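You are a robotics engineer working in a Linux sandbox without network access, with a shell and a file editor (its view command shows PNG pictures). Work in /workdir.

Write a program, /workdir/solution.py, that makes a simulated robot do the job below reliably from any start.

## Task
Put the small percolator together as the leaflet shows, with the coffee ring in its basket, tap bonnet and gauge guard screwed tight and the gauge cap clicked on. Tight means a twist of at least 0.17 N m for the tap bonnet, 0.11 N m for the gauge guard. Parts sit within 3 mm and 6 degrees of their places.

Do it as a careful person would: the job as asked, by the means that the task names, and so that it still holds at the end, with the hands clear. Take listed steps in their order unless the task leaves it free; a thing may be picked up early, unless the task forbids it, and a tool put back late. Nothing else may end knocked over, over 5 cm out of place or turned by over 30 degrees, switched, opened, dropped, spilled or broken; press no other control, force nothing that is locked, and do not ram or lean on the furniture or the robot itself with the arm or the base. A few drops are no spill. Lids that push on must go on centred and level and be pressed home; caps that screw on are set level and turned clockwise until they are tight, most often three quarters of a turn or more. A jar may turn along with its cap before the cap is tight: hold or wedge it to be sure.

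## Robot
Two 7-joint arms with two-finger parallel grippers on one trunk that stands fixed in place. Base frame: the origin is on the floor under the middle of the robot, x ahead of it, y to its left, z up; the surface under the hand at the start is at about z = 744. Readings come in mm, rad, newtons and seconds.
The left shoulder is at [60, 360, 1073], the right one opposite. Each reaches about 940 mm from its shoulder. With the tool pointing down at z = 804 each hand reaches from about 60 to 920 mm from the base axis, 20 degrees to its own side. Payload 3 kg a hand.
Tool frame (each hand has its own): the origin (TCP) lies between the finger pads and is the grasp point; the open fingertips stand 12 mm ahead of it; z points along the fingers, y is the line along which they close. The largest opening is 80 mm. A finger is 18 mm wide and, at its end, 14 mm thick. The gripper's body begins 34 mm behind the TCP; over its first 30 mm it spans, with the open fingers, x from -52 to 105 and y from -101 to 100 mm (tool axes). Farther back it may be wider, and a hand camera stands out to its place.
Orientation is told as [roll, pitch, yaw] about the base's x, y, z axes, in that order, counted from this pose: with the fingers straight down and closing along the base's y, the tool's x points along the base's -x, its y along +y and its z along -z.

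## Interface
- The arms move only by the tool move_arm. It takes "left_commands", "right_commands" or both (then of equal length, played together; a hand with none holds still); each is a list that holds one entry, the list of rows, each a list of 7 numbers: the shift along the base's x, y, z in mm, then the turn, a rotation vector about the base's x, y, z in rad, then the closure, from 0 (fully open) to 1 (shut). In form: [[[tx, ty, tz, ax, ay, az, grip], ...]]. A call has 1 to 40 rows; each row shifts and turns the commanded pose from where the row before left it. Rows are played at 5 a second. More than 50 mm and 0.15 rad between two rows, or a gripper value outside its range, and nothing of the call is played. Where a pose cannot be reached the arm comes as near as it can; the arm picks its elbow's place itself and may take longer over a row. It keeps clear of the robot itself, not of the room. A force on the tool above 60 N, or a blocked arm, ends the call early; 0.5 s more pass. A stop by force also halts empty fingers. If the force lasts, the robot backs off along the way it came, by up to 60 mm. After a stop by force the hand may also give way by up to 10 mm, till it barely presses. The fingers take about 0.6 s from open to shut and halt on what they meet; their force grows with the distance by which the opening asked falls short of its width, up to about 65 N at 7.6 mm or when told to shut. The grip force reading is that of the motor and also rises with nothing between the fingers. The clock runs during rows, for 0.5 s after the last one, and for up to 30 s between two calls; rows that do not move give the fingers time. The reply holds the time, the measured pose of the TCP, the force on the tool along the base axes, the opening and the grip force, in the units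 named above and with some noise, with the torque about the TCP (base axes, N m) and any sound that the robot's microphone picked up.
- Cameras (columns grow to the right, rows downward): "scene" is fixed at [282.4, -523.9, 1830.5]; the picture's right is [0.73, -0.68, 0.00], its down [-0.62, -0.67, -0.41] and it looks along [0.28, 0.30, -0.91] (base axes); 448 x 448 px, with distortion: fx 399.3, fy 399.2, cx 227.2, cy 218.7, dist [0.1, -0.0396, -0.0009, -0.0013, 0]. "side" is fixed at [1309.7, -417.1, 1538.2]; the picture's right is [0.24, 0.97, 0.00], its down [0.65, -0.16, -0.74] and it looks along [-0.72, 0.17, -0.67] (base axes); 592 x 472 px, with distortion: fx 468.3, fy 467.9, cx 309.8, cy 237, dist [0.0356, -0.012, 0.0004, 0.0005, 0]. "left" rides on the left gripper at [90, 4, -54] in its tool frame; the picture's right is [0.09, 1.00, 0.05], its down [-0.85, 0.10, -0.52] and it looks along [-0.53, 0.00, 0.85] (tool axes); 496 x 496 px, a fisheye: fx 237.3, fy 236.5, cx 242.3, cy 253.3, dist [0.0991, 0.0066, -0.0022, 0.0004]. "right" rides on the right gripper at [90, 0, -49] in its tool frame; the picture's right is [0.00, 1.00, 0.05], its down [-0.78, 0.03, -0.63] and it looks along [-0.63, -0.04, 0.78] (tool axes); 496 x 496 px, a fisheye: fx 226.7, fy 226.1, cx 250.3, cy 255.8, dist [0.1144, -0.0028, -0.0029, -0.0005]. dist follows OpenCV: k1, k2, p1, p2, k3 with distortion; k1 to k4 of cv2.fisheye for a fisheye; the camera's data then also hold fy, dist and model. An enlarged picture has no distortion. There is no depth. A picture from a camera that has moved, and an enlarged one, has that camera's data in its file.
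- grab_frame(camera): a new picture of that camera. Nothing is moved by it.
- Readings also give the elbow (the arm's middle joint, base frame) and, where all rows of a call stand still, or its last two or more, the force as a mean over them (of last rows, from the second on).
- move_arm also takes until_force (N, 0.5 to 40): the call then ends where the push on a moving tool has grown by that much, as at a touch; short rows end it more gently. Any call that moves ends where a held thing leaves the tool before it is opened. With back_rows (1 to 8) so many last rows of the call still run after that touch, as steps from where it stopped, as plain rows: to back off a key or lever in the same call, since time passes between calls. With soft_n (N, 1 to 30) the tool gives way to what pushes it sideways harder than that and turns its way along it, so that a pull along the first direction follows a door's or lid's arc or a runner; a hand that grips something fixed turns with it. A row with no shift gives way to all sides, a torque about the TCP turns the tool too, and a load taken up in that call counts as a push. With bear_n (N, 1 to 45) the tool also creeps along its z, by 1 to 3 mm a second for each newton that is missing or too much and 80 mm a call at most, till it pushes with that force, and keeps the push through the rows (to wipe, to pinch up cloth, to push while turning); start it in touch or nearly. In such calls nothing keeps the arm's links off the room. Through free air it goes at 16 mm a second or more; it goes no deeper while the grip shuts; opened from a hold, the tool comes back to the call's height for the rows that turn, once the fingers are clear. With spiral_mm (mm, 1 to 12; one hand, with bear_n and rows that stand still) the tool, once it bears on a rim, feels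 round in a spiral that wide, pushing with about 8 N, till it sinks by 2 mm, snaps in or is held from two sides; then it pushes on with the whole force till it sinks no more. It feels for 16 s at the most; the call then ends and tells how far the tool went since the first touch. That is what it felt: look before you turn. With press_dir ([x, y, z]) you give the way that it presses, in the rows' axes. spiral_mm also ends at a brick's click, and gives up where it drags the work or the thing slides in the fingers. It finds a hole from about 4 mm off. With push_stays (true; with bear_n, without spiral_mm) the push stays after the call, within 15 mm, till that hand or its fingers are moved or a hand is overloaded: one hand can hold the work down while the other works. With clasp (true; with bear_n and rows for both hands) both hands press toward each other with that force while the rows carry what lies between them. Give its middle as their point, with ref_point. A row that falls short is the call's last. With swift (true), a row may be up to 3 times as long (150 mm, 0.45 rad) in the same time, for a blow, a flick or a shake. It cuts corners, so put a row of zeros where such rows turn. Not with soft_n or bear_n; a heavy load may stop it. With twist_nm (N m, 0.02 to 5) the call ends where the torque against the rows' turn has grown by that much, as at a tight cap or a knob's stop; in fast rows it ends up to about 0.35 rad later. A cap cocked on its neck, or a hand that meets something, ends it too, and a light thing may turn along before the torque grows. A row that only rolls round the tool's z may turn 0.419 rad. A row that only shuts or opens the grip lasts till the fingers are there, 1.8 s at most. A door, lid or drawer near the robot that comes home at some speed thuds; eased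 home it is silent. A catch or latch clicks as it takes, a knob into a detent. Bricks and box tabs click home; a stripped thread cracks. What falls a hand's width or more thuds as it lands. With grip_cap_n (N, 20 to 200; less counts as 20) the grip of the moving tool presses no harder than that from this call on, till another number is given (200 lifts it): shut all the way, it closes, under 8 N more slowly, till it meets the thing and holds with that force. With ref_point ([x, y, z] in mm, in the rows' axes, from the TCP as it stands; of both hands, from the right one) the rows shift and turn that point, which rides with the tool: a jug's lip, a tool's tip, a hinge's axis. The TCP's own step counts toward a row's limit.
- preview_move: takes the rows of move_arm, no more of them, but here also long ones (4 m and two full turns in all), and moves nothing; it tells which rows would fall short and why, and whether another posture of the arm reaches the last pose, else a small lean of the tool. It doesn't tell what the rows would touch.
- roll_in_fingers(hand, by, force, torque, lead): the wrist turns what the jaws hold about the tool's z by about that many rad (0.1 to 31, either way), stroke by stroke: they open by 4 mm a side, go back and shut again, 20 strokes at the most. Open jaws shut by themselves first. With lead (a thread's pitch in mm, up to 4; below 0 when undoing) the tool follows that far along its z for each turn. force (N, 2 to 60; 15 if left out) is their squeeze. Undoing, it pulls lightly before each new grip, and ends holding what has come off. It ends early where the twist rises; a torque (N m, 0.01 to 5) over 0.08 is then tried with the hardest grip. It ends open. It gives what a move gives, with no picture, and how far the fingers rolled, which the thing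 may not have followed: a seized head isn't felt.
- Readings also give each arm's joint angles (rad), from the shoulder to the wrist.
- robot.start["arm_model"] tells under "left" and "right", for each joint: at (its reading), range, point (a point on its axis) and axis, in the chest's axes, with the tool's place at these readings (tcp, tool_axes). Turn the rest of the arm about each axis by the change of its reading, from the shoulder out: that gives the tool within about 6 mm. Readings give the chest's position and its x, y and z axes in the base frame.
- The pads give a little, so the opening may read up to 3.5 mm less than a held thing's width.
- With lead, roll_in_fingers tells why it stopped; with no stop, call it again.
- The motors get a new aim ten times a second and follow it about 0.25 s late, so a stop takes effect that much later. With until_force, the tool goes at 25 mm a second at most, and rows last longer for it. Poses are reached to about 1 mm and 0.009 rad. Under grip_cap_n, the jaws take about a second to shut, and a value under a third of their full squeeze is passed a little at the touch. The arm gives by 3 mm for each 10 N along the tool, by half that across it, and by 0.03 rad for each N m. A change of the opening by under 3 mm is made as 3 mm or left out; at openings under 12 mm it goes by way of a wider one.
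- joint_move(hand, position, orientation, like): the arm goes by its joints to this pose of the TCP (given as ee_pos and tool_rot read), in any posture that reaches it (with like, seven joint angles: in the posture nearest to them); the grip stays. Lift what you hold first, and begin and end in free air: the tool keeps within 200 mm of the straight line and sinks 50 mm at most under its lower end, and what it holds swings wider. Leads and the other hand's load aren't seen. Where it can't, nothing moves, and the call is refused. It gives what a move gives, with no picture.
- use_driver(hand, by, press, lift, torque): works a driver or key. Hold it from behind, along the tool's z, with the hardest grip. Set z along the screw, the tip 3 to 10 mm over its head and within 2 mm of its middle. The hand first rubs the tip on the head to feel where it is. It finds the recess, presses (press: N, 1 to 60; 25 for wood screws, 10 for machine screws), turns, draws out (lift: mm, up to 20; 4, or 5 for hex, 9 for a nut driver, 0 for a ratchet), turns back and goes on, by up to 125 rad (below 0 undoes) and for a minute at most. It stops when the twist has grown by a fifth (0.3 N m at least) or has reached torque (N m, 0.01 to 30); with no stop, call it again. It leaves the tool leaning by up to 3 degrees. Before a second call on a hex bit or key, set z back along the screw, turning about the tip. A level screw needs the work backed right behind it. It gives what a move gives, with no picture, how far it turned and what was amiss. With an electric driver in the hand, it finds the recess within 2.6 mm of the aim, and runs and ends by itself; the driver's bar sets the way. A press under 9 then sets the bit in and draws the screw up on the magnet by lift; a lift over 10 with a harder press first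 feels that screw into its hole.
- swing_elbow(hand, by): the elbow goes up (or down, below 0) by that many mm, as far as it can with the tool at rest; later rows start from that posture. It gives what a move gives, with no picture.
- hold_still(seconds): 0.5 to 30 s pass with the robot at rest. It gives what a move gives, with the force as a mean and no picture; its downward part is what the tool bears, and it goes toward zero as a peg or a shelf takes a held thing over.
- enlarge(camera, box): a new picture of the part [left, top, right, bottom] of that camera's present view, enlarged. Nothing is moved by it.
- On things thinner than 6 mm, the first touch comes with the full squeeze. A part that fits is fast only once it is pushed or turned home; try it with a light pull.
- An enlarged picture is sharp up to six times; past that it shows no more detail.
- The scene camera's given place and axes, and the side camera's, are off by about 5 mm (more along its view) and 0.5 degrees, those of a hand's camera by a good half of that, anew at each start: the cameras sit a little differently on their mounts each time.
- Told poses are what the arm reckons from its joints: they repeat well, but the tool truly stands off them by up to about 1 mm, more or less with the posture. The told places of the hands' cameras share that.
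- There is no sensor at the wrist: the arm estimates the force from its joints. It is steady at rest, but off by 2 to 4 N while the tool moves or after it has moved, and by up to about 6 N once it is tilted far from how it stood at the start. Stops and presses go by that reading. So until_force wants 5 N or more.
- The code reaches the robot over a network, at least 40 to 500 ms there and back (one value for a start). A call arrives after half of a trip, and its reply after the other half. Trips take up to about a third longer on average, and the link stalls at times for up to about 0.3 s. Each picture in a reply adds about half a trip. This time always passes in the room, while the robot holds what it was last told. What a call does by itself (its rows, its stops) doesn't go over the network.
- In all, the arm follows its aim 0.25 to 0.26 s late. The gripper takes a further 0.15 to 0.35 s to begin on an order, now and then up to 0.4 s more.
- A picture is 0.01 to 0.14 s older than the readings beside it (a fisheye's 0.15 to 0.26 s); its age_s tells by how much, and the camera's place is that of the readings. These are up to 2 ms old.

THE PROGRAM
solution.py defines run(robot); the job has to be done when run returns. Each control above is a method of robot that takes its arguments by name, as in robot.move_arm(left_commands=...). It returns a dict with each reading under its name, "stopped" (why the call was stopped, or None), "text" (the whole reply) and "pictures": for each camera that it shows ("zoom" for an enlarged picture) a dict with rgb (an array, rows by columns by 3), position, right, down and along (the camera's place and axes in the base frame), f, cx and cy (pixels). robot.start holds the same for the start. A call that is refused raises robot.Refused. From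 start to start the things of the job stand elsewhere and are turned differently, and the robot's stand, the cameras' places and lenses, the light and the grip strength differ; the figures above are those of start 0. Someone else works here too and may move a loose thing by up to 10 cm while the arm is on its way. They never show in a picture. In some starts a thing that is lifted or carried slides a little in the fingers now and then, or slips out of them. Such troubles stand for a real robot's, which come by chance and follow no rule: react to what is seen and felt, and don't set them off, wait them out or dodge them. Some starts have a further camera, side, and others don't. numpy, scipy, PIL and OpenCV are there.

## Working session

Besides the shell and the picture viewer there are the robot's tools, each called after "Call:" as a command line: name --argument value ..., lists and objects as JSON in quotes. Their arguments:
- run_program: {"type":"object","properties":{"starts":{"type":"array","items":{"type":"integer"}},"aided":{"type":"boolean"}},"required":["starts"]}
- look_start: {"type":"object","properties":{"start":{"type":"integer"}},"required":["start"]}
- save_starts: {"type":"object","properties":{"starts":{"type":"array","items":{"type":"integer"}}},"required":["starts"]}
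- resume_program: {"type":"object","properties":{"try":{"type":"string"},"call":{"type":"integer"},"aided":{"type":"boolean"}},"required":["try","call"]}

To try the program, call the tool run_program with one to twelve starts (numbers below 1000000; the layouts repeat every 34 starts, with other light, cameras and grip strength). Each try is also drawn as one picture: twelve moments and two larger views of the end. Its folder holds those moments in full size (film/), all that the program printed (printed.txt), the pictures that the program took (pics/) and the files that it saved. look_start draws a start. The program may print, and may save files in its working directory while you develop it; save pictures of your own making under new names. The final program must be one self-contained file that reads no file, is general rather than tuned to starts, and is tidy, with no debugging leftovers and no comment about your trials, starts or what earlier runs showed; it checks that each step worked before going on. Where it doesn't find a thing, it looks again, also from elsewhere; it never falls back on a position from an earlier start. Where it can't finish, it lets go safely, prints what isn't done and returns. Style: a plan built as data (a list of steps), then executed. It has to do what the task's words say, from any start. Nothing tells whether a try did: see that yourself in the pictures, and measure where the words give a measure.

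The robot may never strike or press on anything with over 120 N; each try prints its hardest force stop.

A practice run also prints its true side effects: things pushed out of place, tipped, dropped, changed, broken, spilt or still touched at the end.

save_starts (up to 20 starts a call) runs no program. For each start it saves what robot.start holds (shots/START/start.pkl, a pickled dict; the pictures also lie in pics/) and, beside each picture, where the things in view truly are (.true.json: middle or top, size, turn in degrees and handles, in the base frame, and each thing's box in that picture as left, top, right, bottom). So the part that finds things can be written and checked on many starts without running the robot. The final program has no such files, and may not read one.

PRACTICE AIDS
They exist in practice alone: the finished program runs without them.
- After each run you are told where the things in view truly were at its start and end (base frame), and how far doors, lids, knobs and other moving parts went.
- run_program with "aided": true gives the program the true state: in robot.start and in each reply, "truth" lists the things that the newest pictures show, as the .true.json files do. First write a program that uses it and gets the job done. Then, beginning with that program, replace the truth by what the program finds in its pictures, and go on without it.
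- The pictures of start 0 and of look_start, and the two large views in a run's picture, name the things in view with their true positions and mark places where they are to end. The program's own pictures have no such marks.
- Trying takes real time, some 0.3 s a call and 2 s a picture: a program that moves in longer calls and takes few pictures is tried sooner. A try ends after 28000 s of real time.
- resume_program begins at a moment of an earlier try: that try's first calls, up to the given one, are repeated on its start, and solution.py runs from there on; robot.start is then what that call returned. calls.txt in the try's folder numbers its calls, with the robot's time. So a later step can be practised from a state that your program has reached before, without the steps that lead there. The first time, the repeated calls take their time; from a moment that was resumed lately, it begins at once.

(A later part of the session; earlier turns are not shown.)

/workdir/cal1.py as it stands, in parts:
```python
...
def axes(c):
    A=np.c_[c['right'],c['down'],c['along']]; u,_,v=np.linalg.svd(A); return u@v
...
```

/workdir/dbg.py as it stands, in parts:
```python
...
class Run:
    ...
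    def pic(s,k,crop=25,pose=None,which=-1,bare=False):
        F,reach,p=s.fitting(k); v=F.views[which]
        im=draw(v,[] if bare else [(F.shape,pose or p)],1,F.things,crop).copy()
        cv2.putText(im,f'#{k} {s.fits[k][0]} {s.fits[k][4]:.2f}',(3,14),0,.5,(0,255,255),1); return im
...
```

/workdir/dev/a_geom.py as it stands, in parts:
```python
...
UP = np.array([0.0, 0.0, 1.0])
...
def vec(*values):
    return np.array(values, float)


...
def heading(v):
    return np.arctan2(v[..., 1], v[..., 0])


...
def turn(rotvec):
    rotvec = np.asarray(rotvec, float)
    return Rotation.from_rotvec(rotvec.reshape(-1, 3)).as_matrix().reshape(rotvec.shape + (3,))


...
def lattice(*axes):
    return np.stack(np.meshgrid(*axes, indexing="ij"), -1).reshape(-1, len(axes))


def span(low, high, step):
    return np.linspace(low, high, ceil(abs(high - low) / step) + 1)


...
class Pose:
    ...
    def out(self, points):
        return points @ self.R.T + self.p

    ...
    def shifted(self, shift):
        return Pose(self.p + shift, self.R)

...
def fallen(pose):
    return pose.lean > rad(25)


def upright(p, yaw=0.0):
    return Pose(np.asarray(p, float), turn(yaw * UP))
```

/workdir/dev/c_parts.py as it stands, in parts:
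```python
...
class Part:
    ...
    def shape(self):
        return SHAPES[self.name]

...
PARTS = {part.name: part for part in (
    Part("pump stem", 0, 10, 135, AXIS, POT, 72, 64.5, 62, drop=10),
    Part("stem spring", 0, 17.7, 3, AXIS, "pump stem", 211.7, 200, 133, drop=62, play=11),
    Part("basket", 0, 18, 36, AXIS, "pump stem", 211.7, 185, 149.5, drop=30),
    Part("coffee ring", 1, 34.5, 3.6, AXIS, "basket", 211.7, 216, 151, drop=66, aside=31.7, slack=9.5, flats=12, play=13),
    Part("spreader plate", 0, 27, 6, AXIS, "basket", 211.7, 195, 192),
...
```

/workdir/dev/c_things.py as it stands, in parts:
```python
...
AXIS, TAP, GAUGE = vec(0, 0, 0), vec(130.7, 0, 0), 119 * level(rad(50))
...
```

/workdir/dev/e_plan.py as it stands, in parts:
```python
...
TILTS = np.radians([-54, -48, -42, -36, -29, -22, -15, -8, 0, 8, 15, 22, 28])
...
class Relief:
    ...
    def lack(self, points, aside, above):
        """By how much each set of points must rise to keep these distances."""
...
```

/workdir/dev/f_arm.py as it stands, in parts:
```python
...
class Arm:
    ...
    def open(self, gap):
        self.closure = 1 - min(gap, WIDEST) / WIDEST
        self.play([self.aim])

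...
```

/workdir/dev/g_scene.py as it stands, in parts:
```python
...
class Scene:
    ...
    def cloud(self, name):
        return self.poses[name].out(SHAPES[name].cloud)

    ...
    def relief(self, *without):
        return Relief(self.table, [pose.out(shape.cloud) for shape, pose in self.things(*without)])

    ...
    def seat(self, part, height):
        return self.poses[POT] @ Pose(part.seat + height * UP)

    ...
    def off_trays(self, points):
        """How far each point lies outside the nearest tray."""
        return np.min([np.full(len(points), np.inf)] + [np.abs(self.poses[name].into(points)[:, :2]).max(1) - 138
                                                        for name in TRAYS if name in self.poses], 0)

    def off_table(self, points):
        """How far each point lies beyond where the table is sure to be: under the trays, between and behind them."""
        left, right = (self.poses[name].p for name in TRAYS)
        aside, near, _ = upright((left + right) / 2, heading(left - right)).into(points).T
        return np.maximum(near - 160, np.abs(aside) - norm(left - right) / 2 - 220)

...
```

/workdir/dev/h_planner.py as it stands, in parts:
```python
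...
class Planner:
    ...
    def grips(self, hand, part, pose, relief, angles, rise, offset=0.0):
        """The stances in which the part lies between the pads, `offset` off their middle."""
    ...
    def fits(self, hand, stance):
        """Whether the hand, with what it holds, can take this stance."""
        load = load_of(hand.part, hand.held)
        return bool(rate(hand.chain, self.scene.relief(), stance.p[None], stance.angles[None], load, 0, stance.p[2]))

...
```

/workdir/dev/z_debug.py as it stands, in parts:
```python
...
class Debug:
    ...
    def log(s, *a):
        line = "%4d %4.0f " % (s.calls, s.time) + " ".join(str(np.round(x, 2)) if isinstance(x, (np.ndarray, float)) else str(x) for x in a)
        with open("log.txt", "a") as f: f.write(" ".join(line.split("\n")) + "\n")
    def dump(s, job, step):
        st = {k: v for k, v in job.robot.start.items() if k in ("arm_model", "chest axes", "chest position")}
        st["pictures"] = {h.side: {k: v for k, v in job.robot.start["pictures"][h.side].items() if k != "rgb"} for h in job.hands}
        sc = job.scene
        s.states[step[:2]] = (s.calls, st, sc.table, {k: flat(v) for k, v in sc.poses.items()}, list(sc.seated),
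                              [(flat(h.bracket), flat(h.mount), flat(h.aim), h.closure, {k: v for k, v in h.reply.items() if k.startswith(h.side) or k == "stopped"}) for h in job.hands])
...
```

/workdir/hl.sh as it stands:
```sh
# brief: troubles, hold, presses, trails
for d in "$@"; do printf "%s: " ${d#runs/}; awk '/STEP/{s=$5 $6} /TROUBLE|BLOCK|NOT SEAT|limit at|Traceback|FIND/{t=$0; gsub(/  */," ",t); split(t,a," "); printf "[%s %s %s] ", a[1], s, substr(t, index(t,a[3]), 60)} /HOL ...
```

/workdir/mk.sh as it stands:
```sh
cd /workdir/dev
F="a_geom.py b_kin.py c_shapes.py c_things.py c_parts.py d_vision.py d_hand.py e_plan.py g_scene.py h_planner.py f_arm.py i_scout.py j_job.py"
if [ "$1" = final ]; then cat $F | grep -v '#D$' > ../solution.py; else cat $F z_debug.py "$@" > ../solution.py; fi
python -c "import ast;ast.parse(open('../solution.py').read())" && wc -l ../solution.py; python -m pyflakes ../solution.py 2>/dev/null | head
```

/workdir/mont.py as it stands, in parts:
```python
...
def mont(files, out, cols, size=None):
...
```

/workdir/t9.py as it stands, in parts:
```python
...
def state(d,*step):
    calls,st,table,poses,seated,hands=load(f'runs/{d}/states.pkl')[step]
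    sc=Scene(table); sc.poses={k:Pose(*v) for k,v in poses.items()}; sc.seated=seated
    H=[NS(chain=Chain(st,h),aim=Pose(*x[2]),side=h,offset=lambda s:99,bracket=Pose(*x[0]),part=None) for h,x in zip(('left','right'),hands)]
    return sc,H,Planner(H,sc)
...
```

```bash
cd /workdir && cat > dl.sh <<'E'
for d in "$@"; do echo "== $d"; grep -E "DROPPED|FAILED|TROUBLE|Traceback|Error|NOT SEATED|BLOCKED" $d/log.txt | grep -v "test drop" | sed -E 's/^ *([0-9]+) +[0-9]+ +/\1 /; s/ +/ /g; s/TROUBLE (the )?//' | cut -c1-130 | awk '{k=$0; sub(/^[0-9]+ /,"",k); if (k==p) {n++} else {if (n) printf " (x%d)", n+1; printf "\n%s", $0; n=0}; p=k} END {print ""}'; done
E
sh dl.sh runs/056*
```

```text
== runs/056_start121

204 DROPPED spreader plate [ 724.8 -119.5 1012.7] ([725.0, 201.0, 745.0], 180)
257 spreader plate is not between the fingers (x9)
401 FAILED spreader plate the spreader plate is not between the fingers ([725.0, 201.0, 745.0], 180)
463 DROPPED tap spring [ 584.3 -147.6 910. ] ([633.0, -1.0, 744.0], 90)
554 left hand has no free way
608 DROPPED gauge guard [ 692.2 -328.7 1083.6] ([779.0, -314.0, 743.0], 90)
612 neither hand can bring the gauge guard to its place (x9)
668 FAILED gauge guard neither hand can bring the gauge guard to its place ([779.0, -314.0, 743.0], 90)
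== runs/056_start122

54 DROPPED pump stem [ 707.6 -123.8 1145.9] ([823.0, -55.0, 751.0], 96)
117 neither hand can bring the pump stem to its place (x9)
294 FAILED pump stem neither hand can bring the pump stem to its place ([823.0, -55.0, 751.0], 96)
355 DROPPED tap spring [563.4 -83.2 917.1] ([615.0, -25.0, 751.0], 99)
443 DROPPED bonnet [590.4 -98.2 926.8] ([675.0, 2.0, 759.0], 94)
686 DROPPED sight tube [ 611.8 -304. 1098.2] ([556.0, -323.0, 745.0], 90)
693 neither hand can bring the sight tube to its place (x9)
798 FAILED sight tube neither hand can bring the sight tube to its place ([556.0, -323.0, 745.0], 90)
== runs/056_start123

159 DROPPED coffee ring [ 627.8 -95.1 1013.1] ([663.0, -97.0, 922.0], 117)
228 FAILED coffee ring the coffee ring was not found ([663.0, -97.0, 922.0], 117)
330 DROPPED bonnet [630.3 57.6 890.8] ([613.0, -4.0, 747.0], 108)
362 neither hand can bring the bonnet to its place (x9)
435 FAILED bonnet neither hand can bring the bonnet to its place ([613.0, -4.0, 747.0], 108)
501 DROPPED gauge cap [ 550.1 -173.3 1012.3] ([525.0, -77.0, 744.0], 180)
570 BLOCKED 213.37
580 BLOCKED 215.93
589 BLOCKED 215.09
598 BLOCKED 215.77
607 BLOCKED 215.45
616 BLOCKED 216.92
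625 BLOCKED 214.59
626 gauge cap did not go in
659 BLOCKED 214.47
668 BLOCKED 218.4
677 BLOCKED 216.57
686 BLOCKED 217.02
695 BLOCKED 216.8
704 BLOCKED 217.81
713 BLOCKED 215.97
714 gauge cap did not go in
751 BLOCKED 211.95
760 BLOCKED 216.29
769 BLOCKED 214.37
778 BLOCKED 215.27
787 BLOCKED 215.31
796 BLOCKED 216.68
805 BLOCKED 214.21
806 gauge cap did not go in
838 BLOCKED 212.01
847 BLOCKED 211.59
856 BLOCKED 211.78
865 BLOCKED 211.76
874 BLOCKED 212.32
883 BLOCKED 212.24
892 BLOCKED 212.19
893 gauge cap did not go in
922 BLOCKED 215.57
923 gauge cap cannot reach its place as it lies in the fingers
927 right hand has no free way (x4)
934 FAILED gauge cap the right hand has no free way ([568.0, -161.0, 963.0], 156)
== runs/056_start124

79 stem spring was not where the hand came down
127 DROPPED basket [588.7 -71.1 915. ] ([616.0, -23.0, 775.0], 8)
360 FAILED basket the basket was not found ([616.0, -23.0, 775.0], 8)
383 DROPPED seat cup [664.6 -12.8 920.1] ([688.0, 50.0, 755.0], 90)
451 DROPPED tap spring [690. -68.5 931.1] ([692.0, -37.0, 749.0], 0)
501 hand met something over the tap spring (x2)
1110 no hand got over the tap spring
1635 hand met something over the tap spring (x2)
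2061 no hand can look there
2638 no hand got over the tap spring
2721 hand met something over the tap spring (x2)
2741 FAILED tap spring the hand met something over the tap spring ([703.0, -40.0, 749.0], 0)
2755 DROPPED gauge guard [ 713.7 -201.1 1035. ] ([644.0, -232.0, 752.0], 90)
2882 neither hand can bring the sight tube to its place (x10)
2987 FAILED sight tube neither hand can bring the sight tube to its place ([590.0, -486.0, 753.0], 90)
== runs/056_start125

63 DROPPED pump stem [ 688.9 -259.2 1157.2] ([756.0, -84.0, 790.0], 73)
154 FAILED pump stem the pump stem was not found ([756.0, -84.0, 790.0], 73)
258 DROPPED bonnet [ 554.1 -179.7 950.4] ([534.0, -278.0, 763.0], 94)
315 neither hand can bring the bonnet to its place
431 DROPPED gauge guard [ 597.4 -403. 1122.9] ([611.0, -418.0, 809.0], 0)
441 neither hand can bring the gauge guard to its place (x2)
469 gauge guard is not between the fingers
530 DROPPED sight tube [ 577.2 -383.9 1145.1] ([659.0, -505.0, 757.0], 90)
539 neither hand can bring the sight tube to its place (x9)
646 FAILED sight tube neither hand can bring the sight tube to its place ([659.0, -505.0, 757.0], 90)
== runs/056_start126

63 DROPPED pump stem [ 740.5 69.7 1123.9] ([758.0, 85.0, 881.0], 36)
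155 FAILED pump stem the pump stem was not found ([758.0, 85.0, 881.0], 36)
172 DROPPED seat cup [542.3 219.9 899.5] ([523.0, 255.0, 774.0], 0)
281 no hand can look there
373 neither hand can bring the seat cup to its place (x8)
723 FAILED seat cup neither hand can bring the seat cup to its place ([523.0, 255.0, 774.0], 0)
736 DROPPED gauge guard [ 651. -22.9 1069.7] ([617.0, 93.0, 759.0], 90)
748 neither hand can bring the gauge guard to its place (x2)
810 gauge guard is not seen in the fingers
1000 neither hand can bring the gauge guard to its place (x2)
1059 BLOCKED 89.01
1068 BLOCKED 90.08
1119 DROPPED gauge cap [ 652.3 -23.2 1033.9] ([177.0, 334.0, 23.0], 90)
1216 neither hand can bring the gauge cap to its place (x8)
1386 no hand can look there
1386 FAILED gauge cap no hand can look there ([177.0, 334.0, 23.0], 90)
```

```bash
cd /workdir && sh mk.sh
```

```text
2331 ../solution.py
```

Call:
run_program --starts '[128,129,130,131,132,133,134,135]' --aided true

```text
start 128: the program ran to its end; ended at 1279 s after 609 calls; force stops 0; side effects: none; picture: runs/057_start128/film.png
truly, at the start (base frame, mm): pump stem middle [812.0, -19.0, 821.0], turned 158.0 degrees; stem spring middle [736.0, -49.0, 754.0], turned -162.0 degrees; coffee basket middle [769.0, 106.0, 770.0], turned 137.0 degrees; coffee filter ring middle [508.0, -477.0, 755.0], turned -104.0 degrees; spreader plate middle [658.0, -1.0, 754.0], turned -172.0 degrees; percolator lid middle [652.0, -586.0, 769.0], turned 111.0 degrees; tap seat cup middle [661.0, 157.0, 765.0], turned -169.0 degrees; tap spring middle [611.0, 224.0, 749.0], turned 35.0 degrees; sight tube middle [633.0, -441.0, 809.0], turned -166.0 degrees; tap bonnet middle [632.0, 117.0,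 774.0], turned -32.0 degrees; gauge guard middle [680.0, -442.0, 808.0], turned 161.0 degrees; gauge cap middle [483.0, -624.0, 758.0], turned -16.0 degrees; small percolator middle [667.0, -240.0, 854.0], turned -131.0 degrees; lid tray middle [594.0, -554.0, 754.0], turned -82.0 degrees; basket tray middle [717.0, 60.0, 748.0], turned -86.0 degrees
truly, at the end (base frame, mm): pump stem middle [686.0, -258.0, 879.0], turned 159.0 degrees; stem spring middle [686.0, -258.0, 883.0], turned -160.0 degrees; coffee basket middle [687.0, -258.0, 915.0], turned 143.0 degrees; coffee filter ring middle [687.0, -258.0, 903.0], turned -60.0 degrees; spreader plate middle [687.0, -259.0, 942.0], turned -172.0 degrees; percolator lid middle [685.0, -257.0, 982.0], turned 111.0 degrees; tap seat cup middle [587.0, -174.0, 835.0], turned 175.0 degrees; tap spring middle [587.0, -174.0, 839.0], turned 6.0 degrees; sight tube middle [569.0, -278.0, 895.0], turned -177.0 degrees; tap bonnet middle [587.0, -174.0, 859.0], turned -47.0 degrees; gauge guard middle [569.0, -277.0, 886.0], turned 117.0 degrees; gauge cap middle [569.0, -277.0, 953.0], turned -16.0 degrees; lid tray middle [594.0, -553.0, 754.0], turned -83.0 degrees

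start 129: the program ran to its end; ended at 957 s after 644 calls; force stops 0; side effects: none; picture: runs/057_start129/film.png
truly, at the start (base frame, mm): pump stem middle [791.0, -124.0, 816.0], turned 77.0 degrees; stem spring middle [734.0, -123.0, 749.0], turned -73.0 degrees; coffee basket middle [783.0, 23.0, 765.0], turned -119.0 degrees; coffee filter ring middle [586.0, -509.0, 750.0], turned -162.0 degrees; spreader plate middle [664.0, -62.0, 749.0], turned -128.0 degrees; percolator lid middle [651.0, -654.0, 764.0], turned -3.0 degrees; tap seat cup middle [628.0, 105.0, 760.0], turned 5.0 degrees; tap spring middle [692.0, 22.0, 748.0], turned -28.0 degrees; sight tube middle [677.0, -540.0, 804.0], turned 86.0 degrees; tap bonnet middle [651.0, 71.0, 769.0], turned -15.0 degrees; gauge guard middle [763.0, -558.0, 803.0], turned -108.0 degrees; gauge cap middle [506.0, -581.0, 753.0], turned -45.0 degrees; small percolator middle [749.0, -297.0, 849.0], turned -147.0 degrees; lid tray middle [627.0, -597.0, 749.0], turned -119.0 degrees; basket tray middle [721.0, -23.0, 743.0], turned -102.0 degrees
truly, at the end (base frame, mm): pump stem middle [763.0, -318.0, 874.0], turned 74.0 degrees; stem spring middle [762.0, -318.0, 878.0], turned -54.0 degrees; coffee basket middle [763.0, -318.0, 910.0], turned -130.0 degrees; coffee filter ring middle [761.0, -319.0, 898.0], turned 132.0 degrees; spreader plate middle [762.0, -318.0, 937.0], turned -130.0 degrees; percolator lid middle [763.0, -317.0, 978.0], turned -5.0 degrees; tap seat cup middle [697.0, -207.0, 830.0], turned 3.0 degrees; tap spring middle [697.0, -207.0, 834.0], turned -174.0 degrees; sight tube middle [644.0, -298.0, 891.0], turned 86.0 degrees; tap bonnet middle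 [697.0, -206.0, 854.0], turned -107.0 degrees; gauge guard middle [645.0, -298.0, 882.0], turned -112.0 degrees; gauge cap middle [645.0, -298.0, 948.0], turned -45.0 degrees

start 130: the program ran to its end; ended at 1166 s after 619 calls; force stops 0; side effects: none; picture: runs/057_start130/film.png
truly, at the start (base frame, mm): pump stem middle [619.0, 128.0, 814.0], turned 40.0 degrees; stem spring middle [574.0, 154.0, 747.0], turned 178.0 degrees; coffee basket middle [572.0, 271.0, 764.0], turned 34.0 degrees; coffee filter ring middle [565.0, -329.0, 748.0], turned -119.0 degrees; spreader plate middle [462.0, 164.0, 747.0], turned -52.0 degrees; percolator lid middle [681.0, -459.0, 763.0], turned 64.0 degrees; tap seat cup middle [448.0, 286.0, 758.0], turned -147.0 degrees; tap spring middle [572.0, 370.0, 742.0], turned -171.0 degrees; sight tube middle [681.0, -301.0, 803.0], turned 167.0 degrees; tap bonnet middle [405.0, 268.0, 767.0], turned 149.0 degrees; gauge guard middle [737.0, -323.0, 802.0], turned 52.0 degrees; gauge cap middle [512.0, -448.0, 751.0], turned -128.0 degrees; small percolator middle [631.0, -81.0, 848.0], turned -127.0 degrees; basket tray middle [525.0, 208.0, 741.0], turned -87.0 degrees; lid tray middle [629.0, -413.0, 747.0], turned -95.0 degrees; percolator leaflet middle [852.0, 200.0, 868.0], turned -82.0 degrees
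truly, at the end (base frame, mm): pump stem middle [646.0, -90.0, 872.0], turned 45.0 degrees; stem spring middle [646.0, -89.0, 876.0], turned -177.0 degrees; coffee basket middle [647.0, -89.0, 908.0], turned 37.0 degrees; coffee filter ring middle [647.0, -90.0, 896.0], turned -133.0 degrees; spreader plate middle [647.0, -89.0, 935.0], turned -50.0 degrees; percolator lid middle [644.0, -90.0, 976.0], turned 66.0 degrees; tap seat cup middle [538.0, -18.0, 828.0], turned -42.0 degrees; tap spring middle [538.0, -18.0, 832.0], turned -122.0 degrees; sight tube middle [531.0, -123.0, 889.0], turned 167.0 degrees; tap bonnet middle [538.0, -18.0, 852.0], turned -88.0 degrees; gauge guard middle [531.0, -123.0, 880.0], turned 51.0 degrees; gauge cap middle [531.0, -123.0, 946.0], turned -128.0 degrees

start 131: the program ran to its end; ended at 1201 s after 626 calls; force stops 0; side effects: none; picture: runs/057_start131/film.png
truly, at the start (base frame, mm): pump stem middle [800.0, -126.0, 823.0], turned 124.0 degrees; stem spring middle [715.0, -186.0, 756.0], turned 3.0 degrees; coffee basket middle [785.0, -4.0, 772.0], turned 70.0 degrees; coffee filter ring middle [473.0, -596.0, 757.0], turned -122.0 degrees; spreader plate middle [633.0, -85.0, 756.0], turned -111.0 degrees; percolator lid middle [599.0, -680.0, 771.0], turned 119.0 degrees; tap seat cup middle [671.0, 48.0, 767.0], turned -138.0 degrees; tap spring middle [602.0, 0.0, 755.0], turned 131.0 degrees; sight tube middle [560.0, -561.0, 811.0], turned -34.0 degrees; tap bonnet middle [628.0, 59.0, 764.0], turned -54.0 degrees; gauge guard middle [670.0, -553.0, 810.0], turned -95.0 degrees; gauge cap middle [420.0, -764.0, 760.0], turned 63.0 degrees; small percolator middle [637.0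, -356.0, 856.0], turned -111.0 degrees; basket tray middle [703.0, -59.0, 750.0], turned -100.0 degrees
truly, at the end (base frame, mm): pump stem middle [661.0, -366.0, 880.0], turned 116.0 degrees; stem spring middle [661.0, -365.0, 884.0], turned -86.0 degrees; coffee basket middle [661.0, -366.0, 917.0], turned 67.0 degrees; coffee filter ring middle [660.0, -366.0, 904.0], turned -124.0 degrees; spreader plate middle [662.0, -367.0, 943.0], turned -114.0 degrees; percolator lid middle [661.0, -365.0, 984.0], turned 117.0 degrees; tap seat cup middle [543.0, -313.0, 837.0], turned -155.0 degrees; tap spring middle [543.0, -313.0, 841.0], turned 80.0 degrees; sight tube middle [555.0, -418.0, 897.0], turned -34.0 degrees; tap bonnet middle [543.0, -313.0, 861.0], turned 102.0 degrees; gauge guard middle [555.0, -418.0, 888.0], turned -128.0 degrees; gauge cap middle [555.0, -418.0, 955.0], turned 77.0 degrees; lid tray middle [544.0, -661.0, 756.0], turned -92.0 degrees

start 132: the program ran to its end; ended at 1104 s after 621 calls; force stops 0; side effects: none; picture: runs/057_start132/film.png
truly, at the start (base frame, mm): pump stem middle [790.0, -76.0, 816.0], turned 97.0 degrees; stem spring middle [732.0, -78.0, 749.0], turned -129.0 degrees; coffee basket middle [749.0, 73.0, 766.0], turned -86.0 degrees; coffee filter ring middle [548.0, -441.0, 750.0], turned 171.0 degrees; spreader plate middle [639.0, -76.0, 749.0], turned -6.0 degrees; percolator lid middle [622.0, -586.0, 765.0], turned 70.0 degrees; tap seat cup middle [726.0, 225.0, 756.0], turned 12.0 degrees; tap spring middle [746.0, -48.0, 748.0], turned 174.0 degrees; sight tube middle [667.0, -453.0, 805.0], turned 50.0 degrees; tap bonnet middle [582.0, 38.0, 769.0], turned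 -84.0 degrees; gauge guard middle [734.0, -474.0, 804.0], turned 25.0 degrees; gauge cap middle [472.0, -575.0, 753.0], turned -48.0 degrees; small percolator middle [710.0, -280.0, 850.0], turned -98.0 degrees; lid tray middle [608.0, -538.0, 749.0], turned -108.0 degrees; basket tray middle [692.0, -1.0, 743.0], turned -84.0 degrees
truly, at the end (base frame, mm): pump stem middle [739.0, -287.0, 874.0], turned 90.0 degrees; stem spring middle [738.0, -287.0, 878.0], turned -136.0 degrees; coffee basket middle [739.0, -287.0, 911.0], turned -92.0 degrees; coffee filter ring middle [741.0, -285.0, 898.0], turned 173.0 degrees; spreader plate middle [740.0, -286.0, 937.0], turned -13.0 degrees; percolator lid middle [737.0, -285.0, 978.0], turned 63.0 degrees; tap seat cup middle [612.0, -253.0, 830.0], turned 13.0 degrees; tap spring middle [613.0, -253.0, 834.0], turned -160.0 degrees; sight tube middle [641.0, -354.0, 891.0], turned 50.0 degrees; tap bonnet middle [613.0, -252.0, 854.0], turned -120.0 degrees; gauge guard middle [640.0, -354.0, 882.0], turned 25.0 degrees; gauge cap middle [640.0, -354.0, 949.0], turned -33.0 degrees

start 133: the program ran to its end; ended at 955 s after 588 calls; force stops 0; side effects: none; picture: runs/057_start133/film.png
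truly, at the start (base frame, mm): pump stem middle [785.0, -127.0, 820.0], turned -90.0 degrees; stem spring middle [630.0, 112.0, 753.0], turned -97.0 degrees; coffee basket middle [789.0, 7.0, 770.0], turned 129.0 degrees; coffee filter ring middle [506.0, -553.0, 754.0], turned 143.0 degrees; spreader plate middle [643.0, -67.0, 753.0], turned 56.0 degrees; percolator lid middle [612.0, -670.0, 769.0], turned -71.0 degrees; tap seat cup middle [862.0, -108.0, 761.0], turned 94.0 degrees; tap spring middle [735.0, -71.0, 752.0], turned -138.0 degrees; sight tube middle [594.0, -526.0, 809.0], turned 122.0 degrees; tap bonnet middle [621.0, 63.0, 773.0], turned -121.0 degrees; gauge guard middle [688.0, -531.0, 808.0], turned -21.0 degrees; gauge cap middle [488.0, -687.0, 757.0], turned -10.0 degrees; small percolator middle [637.0, -310.0, 854.0], turned -110.0 degrees; basket tray middle [717.0, -24.0, 747.0], turned -103.0 degrees; lid tray middle [580.0, -622.0, 753.0], turned -95.0 degrees
truly, at the end (base frame, mm): pump stem middle [660.0, -320.0, 878.0], turned -90.0 degrees; stem spring middle [660.0, -320.0, 882.0], turned -99.0 degrees; coffee basket middle [661.0, -320.0, 915.0], turned 129.0 degrees; coffee filter ring middle [661.0, -320.0, 902.0], turned -120.0 degrees; spreader plate middle [661.0, -320.0, 941.0], turned 53.0 degrees; percolator lid middle [659.0, -320.0, 982.0], turned -70.0 degrees; tap seat cup middle [538.0, -277.0, 835.0], turned 76.0 degrees; tap spring middle [537.0, -277.0, 839.0], turned -123.0 degrees; sight tube middle [556.0, -381.0, 895.0], turned 135.0 degrees; tap bonnet middle [537.0, -277.0, 858.0], turned 179.0 degrees; gauge guard middle [557.0, -381.0, 886.0], turned 25.0 degrees; gauge cap middle [557.0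, -381.0, 954.0], turned -11.0 degrees; lid tray middle [580.0, -622.0, 753.0], turned -95.0 degrees

start 134: the program ran to its end; ended at 1268 s after 704 calls; force stops 0; side effects: none; picture: runs/057_start134/film.png
truly, at the start (base frame, mm): pump stem middle [584.0, 100.0, 828.0], turned -160.0 degrees; stem spring middle [607.0, 163.0, 761.0], turned 4.0 degrees; coffee basket middle [592.0, 272.0, 777.0], turned -50.0 degrees; coffee filter ring middle [436.0, -298.0, 762.0], turned -69.0 degrees; spreader plate middle [472.0, 188.0, 761.0], turned 149.0 degrees; percolator lid middle [539.0, -420.0, 776.0], turned -107.0 degrees; tap seat cup middle [560.0, 162.0, 772.0], turned -166.0 degrees; tap spring middle [447.0, 368.0, 760.0], turned 103.0 degrees; sight tube middle [528.0, -303.0, 816.0], turned 122.0 degrees; tap bonnet middle [456.0, 322.0, 781.0], turned 51.0 degrees; gauge guard middle [601.0, -288.0, 815.0], turned -122.0 degrees; gauge cap middle [377.0, -488.0, 765.0], turned -136.0 degrees; small percolator middle [535.0, -71.0, 861.0], turned -85.0 degrees; basket tray middle [538.0, 226.0, 755.0], turned -98.0 degrees; lid tray middle [498.0, -384.0, 761.0], turned -92.0 degrees
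truly, at the end (base frame, mm): pump stem middle [561.0, -65.0, 886.0], turned -163.0 degrees; stem spring middle [561.0, -65.0, 890.0], turned 2.0 degrees; coffee basket middle [560.0, -65.0, 922.0], turned -54.0 degrees; coffee filter ring middle [559.0, -66.0, 910.0], turned -79.0 degrees; spreader plate middle [560.0, -65.0, 949.0], turned 147.0 degrees; percolator lid middle [560.0, -66.0, 990.0], turned -105.0 degrees; tap seat cup middle [431.0, -71.0, 842.0], turned -150.0 degrees; tap spring middle [431.0, -71.0, 846.0], turned -157.0 degrees; sight tube middle [489.0, -160.0, 902.0], turned 121.0 degrees; tap bonnet middle [431.0, -71.0, 866.0], turned -162.0 degrees; gauge guard middle [488.0, -159.0, 894.0], turned -147.0 degrees; gauge cap middle [488.0, -159.0, 960.0], turned -106.0 degrees

start 135: the program ran to its end; ended at 1055 s after 568 calls; force stops 0; side effects: none; picture: runs/057_start135/film.png
truly, at the start (base frame, mm): pump stem middle [727.0, 65.0, 811.0], turned 164.0 degrees; stem spring middle [674.0, 90.0, 744.0], turned 54.0 degrees; coffee basket middle [710.0, 207.0, 761.0], turned -18.0 degrees; coffee filter ring middle [640.0, -357.0, 745.0], turned 146.0 degrees; spreader plate middle [574.0, 108.0, 744.0], turned -54.0 degrees; percolator lid middle [766.0, -466.0, 760.0], turned 51.0 degrees; tap seat cup middle [539.0, 267.0, 755.0], turned 17.0 degrees; tap spring middle [794.0, 185.0, 739.0], turned -179.0 degrees; sight tube middle [726.0, -343.0, 800.0], turned -122.0 degrees; tap bonnet middle [606.0, 223.0, 752.0], turned 16.0 degrees; gauge guard middle [809.0, -321.0, 799.0], turned 48.0 degrees; gauge cap middle [600.0, -504.0, 748.0], turned 80.0 degrees; small percolator middle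 [701.0, -141.0, 845.0], turned -87.0 degrees; basket tray middle [640.0, 154.0, 738.0], turned -92.0 degrees
truly, at the end (base frame, mm): pump stem middle [728.0, -141.0, 869.0], turned 163.0 degrees; stem spring middle [728.0, -141.0, 873.0], turned 53.0 degrees; coffee basket middle [729.0, -140.0, 906.0], turned -34.0 degrees; coffee filter ring middle [728.0, -141.0, 893.0], turned 73.0 degrees; spreader plate middle [728.0, -140.0, 932.0], turned -56.0 degrees; percolator lid middle [727.0, -140.0, 973.0], turned 50.0 degrees; tap seat cup middle [598.0, -144.0, 826.0], turned 14.0 degrees; sight tube middle [654.0, -233.0, 886.0], turned -122.0 degrees; tap bonnet middle [598.0, -144.0, 849.0], turned 148.0 degrees; gauge guard middle [654.0, -234.0, 877.0], turned 34.0 degrees; gauge cap middle [654.0, -234.0, 944.0], turned 80.0 degrees
```

```bash
cd /workdir && sh hl.sh runs/057* | cut -c1-420; python3 ck.py runs/057*; cat ck.py
```

```text
057_start128: l18:0 l32:0 l45:0 HOLD right 95.71 s18:-1 s27:-1 lean 0.7 HOLD right 120.01 g18:1 g32:1 g45:0 
057_start129: [45  FIND gauge cap [ 625.86 -597.72 737.2 ] 300] l18:0 l32:0 l45:0 HOLD right 92.54 s18:-1 s27:-1 lean 1.6 [294 tapspring BLOCKED 110.17] [303 tapspring BLOCKED 110.18] g18:1 g32:0 
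057_start130: [51  FIND bonnet [523.05 207.39 736.82] 300] l18:0 l32:0 l45:0 HOLD right 103.21 s18:-0 s27:-0 lean 0.9 HOLD right 120.14 g18:-0 g32:-1 
057_start131: [40  FIND bonnet [700.63 -57.24 743.87] 300] l18:1 l32:1 l45:1 HOLD right 81.23 s18:13 s27:6 s36:-5 s36:-5 lean 3.6 HOLD right 101.7 s18:-1 s27:-1 lean 1.6 g18:-0 
057_start132: [52  FIND gauge cap [ 606.75 -538.51 737.67] 300] l18:1 l32:1 l45:1 HOLD right 64.11 s18:-0 s27:-0 lean 1.9 g18:0 
057_start133: l18:2 l32:2 l45:2 twist lean 0.6 HOLD right 84.31 [423 gaugeguard BLOCKED 88.4] g18:1 
057_start134: [50  FIND pump stem [535.87 225.22 749.48] 300] [209 spreaderplate TROUBLE the left arm was held up on its way (stopped in row ] [211 spreaderplate FIND spreader plate [471.8 189.4 800.7] 180.0] l18:1 l32:1 l45:1 HOLD right 79.12 s18:-1 s27:-1 lean 1.0 HOLD right 74.72 [533 gaugeguard TROUBLE the right arm was held up on its way (stopped in row] [535 gaugeguard FIND gauge guard [ 601. -287.7 900.1] 180.
057_start135: l18:0 l32:0 l45:0 twist lean 1.0 HOLD right 87.39 g18:1 
057_start128 pot [-2.  0.  0.] 1.0 lid [ 2.3  0.2 -0.8] t0 gauge guard [ 1.8 -1.1 -0.8] t0
057_start129 pot [-1.  1.  0.] -2.0 stem spring [2.1 0.7 0.1] t0 coffee ring [1.7 2.1 0.8] t0 spreader plate [2.1 0.7 0.3] t0 lid [ 2.4 -0.7  0.2] t0 gauge guard [ 3.  -0.5  0.2] t0 sight tube [3.5 0.4 0.2] t0 gauge cap [ 3.  -0.5 -0.4] t0
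057_start130 pot [-7.  7.  0.] 3.0 lid [2.7 0.7 0.2] t0
057_start131 pot [-2.  1.  0.] -3.0
057_start132 pot [ 1. -2.  0.] -7.0 lid [ 2.8 -0.7  0.2] t0 gauge cap [ 2.1 -0.1  0.6] t0
057_start133 pot [-3. -1.  0.] 1.0 sight tube [3.  0.4 0.2] t0 gauge cap [2.  0.1 1.6] t0
057_start134 pot [-1.  3.  0.] -3.0 basket [ 2.4 -1.1 -0.5] t0 coffee ring [ 3.5 -0.1  0.8] t0 spreader plate [ 2.4 -1.1  0.3] t0 lid [ 2.5 -0.1  0.2] t0
057_start135 pot [ 0. -0.  0.] -1.0 lid [ 2.5 -0.1  0.2] t0 gauge guard [2.2 0.1 0.2] t0 sight tube [ 2.2 -0.9  0.2] t0 gauge cap [2.2 0.1 0.6] t0
from lib import *
for d in sys.argv[1:]:
    views,fits=load(d+'/debug.pkl'); T={}; first=None
    for k in sorted(views):
        T.update({t['name']:t for t in views[k][4] or []})
        if first is None and 'small percolator' in T: first=world_of(T)[POT]
    W=world_of(T); o=[]
    for n,p in PARTS.items():
        e=W[POT].into(W[n].p)-p.seat-p.home*UP; t=T[TRUE[n]]['tilt']
        e=W[POT].into(vec(*T[TRUE[n]]['centre']))-p.seat-(p.home+p.shape.height/2)*UP
        if norm(e)>2.2 or t>1: o.append(f'{n} {e.round(1)} t{t}')
    print(d[5:],'pot',(W[POT].p-first.p).round(),np.degrees(rotvec(W[POT].R@first.R.T)[2]).round(),*o)
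```

```bash
cd /workdir && export OMP_NUM_THREADS=1 OPENBLAS_NUM_THREADS=1; cat t9.py | head -30; cat > t45.py <<'E'
from dbg import *
CASES=[('056_start121','gauge guard',612),('056_start122','pump stem',117),('056_start122','sight tube',693),('056_start123','bonnet',362),('056_start124','sight tube',2882),('056_start125','sight tube',539),('056_start126','seat cup',373),('056_start126','gauge guard',748),('056_start125','bonnet',315),('056_start125','gauge guard',441)]
import re
def case(run,name,call):
    r=Run(run); ks=[int(l.rsplit('#',1)[1]) for l in open(r.d+'/log.txt') if '#' in l and int(l.split()[0])<=call and f'examine {name}' in l][-6:]
    k=max(ks,key=lambda k:r.fits[k][4]); return r,k
if __name__=='__main__':
    ims=[]; out=[]
    for c in CASES:
        r,k=case(*c); ims.append(r.pic(k,200)); raw=r.fits[k][2]
        out.append((c,r.fits[k][3],raw[3]))
    pickle.dump(out,open('cases.pkl','wb'))
    mont(ims,'v/dbg.png',5,(300,300))
E
python3 t45.py
```

```text
from dbg import *
from types import SimpleNamespace as NS
def state(d,*step):
    calls,st,table,poses,seated,hands=load(f'runs/{d}/states.pkl')[step]
    sc=Scene(table); sc.poses={k:Pose(*v) for k,v in poses.items()}; sc.seated=seated
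    H=[NS(chain=Chain(st,h),aim=Pose(*x[2]),side=h,offset=lambda s:99,bracket=Pose(*x[0]),part=None) for h,x in zip(('left','right'),hands)]
    return sc,H,Planner(H,sc)
if __name__=='__main__':
    sc,H,PL=state('040_start22','fit','tap spring'); s=PARTS['tap spring']
    for m in PL.options(s,sc.poses[s.name],True):
        print(m.hand.side,np.degrees(m.take.angles),m.take.cost,[(round(np.degrees(p.yaw)),round(p.cost,1),round((p.pose@m.held).p[2]-sc.table-90,1)) for p in PL.puts(m.hand,s,m.held,PL.room(s))])
    m=next(PL.options(s,sc.poses[s.name],True))
    for k in range(8):
        held=m.held@Pose(RANDOM.normal(0,.4,3),turn(RANDOM.normal(0,.006,3)))
        ps=PL.puts(m.hand,s,held,PL.room(s))
        print([(round(np.degrees(p.yaw)),round(p.cost,1),round((p.pose@held).p[2]-sc.table-90,1),m.hand.chain.posture(p.p[None],p.angles[None])[1]) for p in ps])
```

View /workdir/v/dbg.png

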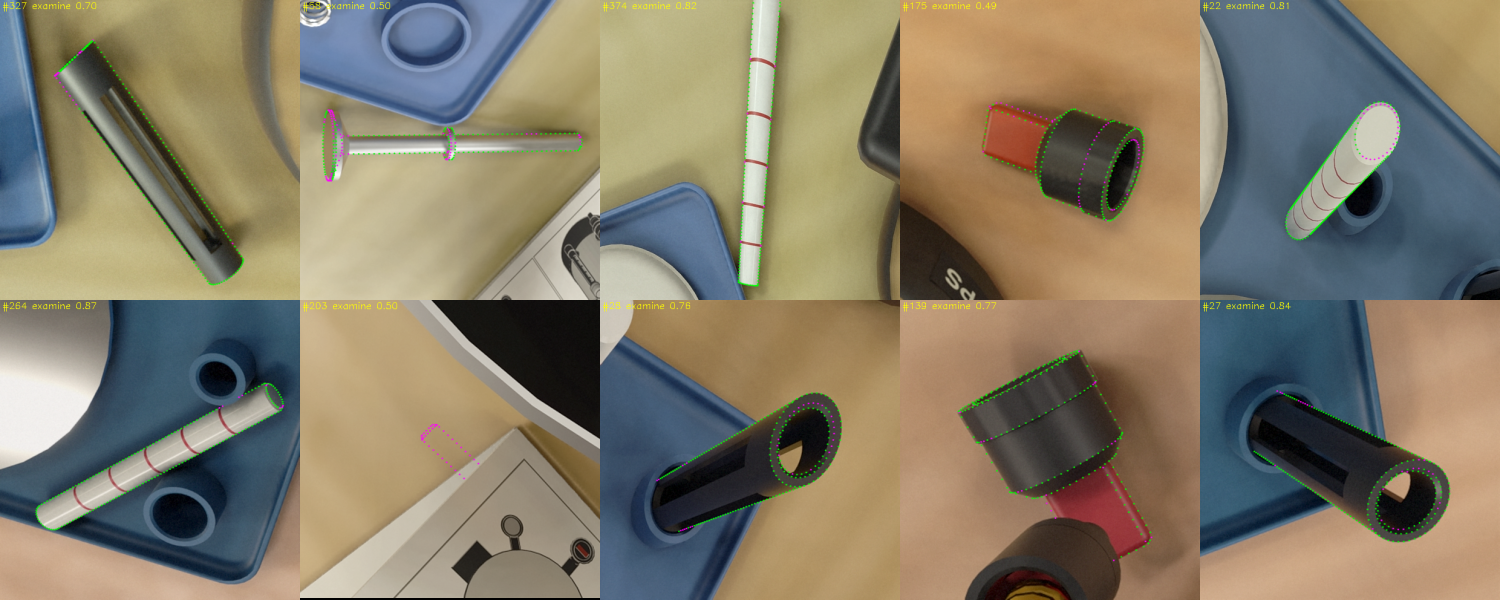

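```bash
cd /workdir && export OMP_NUM_THREADS=1 OPENBLAS_NUM_THREADS=1; cat > t46.py <<'E'
from t9 import *
rng=np.random.default_rng(1)
def lay(sc,name):
    part=PARTS[name]; shape=part.shape; a,b=sc.poses[name].p,sc.seat(part,0).p; rel=sc.relief(name)
    while True:
        c=a+rng.random()*(b-a)+rng.normal(0,55,3); c[2]=sc.table+4*(sc.off_trays(c[None])[0]<0)
        lean,roll=np.radians(shape.lying[0]); axes=turn(vec(0,lean,0))@turn(roll*UP)
        foot=-axes@shape.middle*(1,1,0)-(shape.cloud@axes[2]).min()*UP
        pose=(upright(AXIS,rng.random()*2*pi)@Pose(foot,axes)).shifted(c)
        if rel.lack(pose.out(shape.cloud),2,0)<0.6 and sc.off_table(pose.out(shape.cloud)).max()<30: return pose
RUNS=[os.path.basename(d) for d in sorted(glob.glob('runs/057*')+glob.glob('runs/054*'))]
if __name__=='__main__':
  for name in ('pump stem','gauge guard','sight tube','bonnet','seat cup','gauge cap','tap spring'):
    res=[]
    for d in RUNS:
        sc,H,PL=state(d,'fit',name); part=PARTS[name]
        if fallen(sc.poses[name]) and name=='gauge guard': continue
        rel=sc.relief(name)
        for k in range(2):
            pose=lay(sc,name); row=[]
            bites=span(0,part.shape.height-11,12)
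            for B,skews,rolls,play in (([part.bite],[0],[0,-7,7,-14,14,-22,22],0),(bites,[0],[0,-7,7,-14,14,-22,22],0),(bites,[0,-20,20],[0,-14,14],8),(bites,[0,-20,20,-40,40],[0,-14,14],20),(bites,[0,-20,20,-40,40,-55,55],[0],30)):
                ok=bool(row and row[-1])
                for b in B:
                    for h in H:
                        ok=ok or bool(PL.grips(h,replace(part,bite=b,play=part.play+play),pose,rel,lattice(heading(pose.axis)+np.add.outer([0,pi],np.radians(skews)).ravel(),np.radians(rolls),TILTS[::2]),8))
                row.append(ok)
            res.append(row)
    print(name,np.mean(res,0))
E
time python3 t46.py
```

```text
pump stem [0.04 0.43 0.5  0.57 0.75]
gauge guard [0.42 0.54 0.58 0.65 0.73]
sight tube [0.25 0.57 0.75 0.86 0.89]
bonnet [0.89 0.93 0.93 0.93 0.96]
seat cup [0.75 0.86 0.89 0.89 0.96]
gauge cap [0.93 0.93 0.96 1.   1.  ]
tap spring [0.54 0.54 0.68 0.75 0.79]
real	0m58.487s
user	0m57.241s
sys	0m0.308s
```

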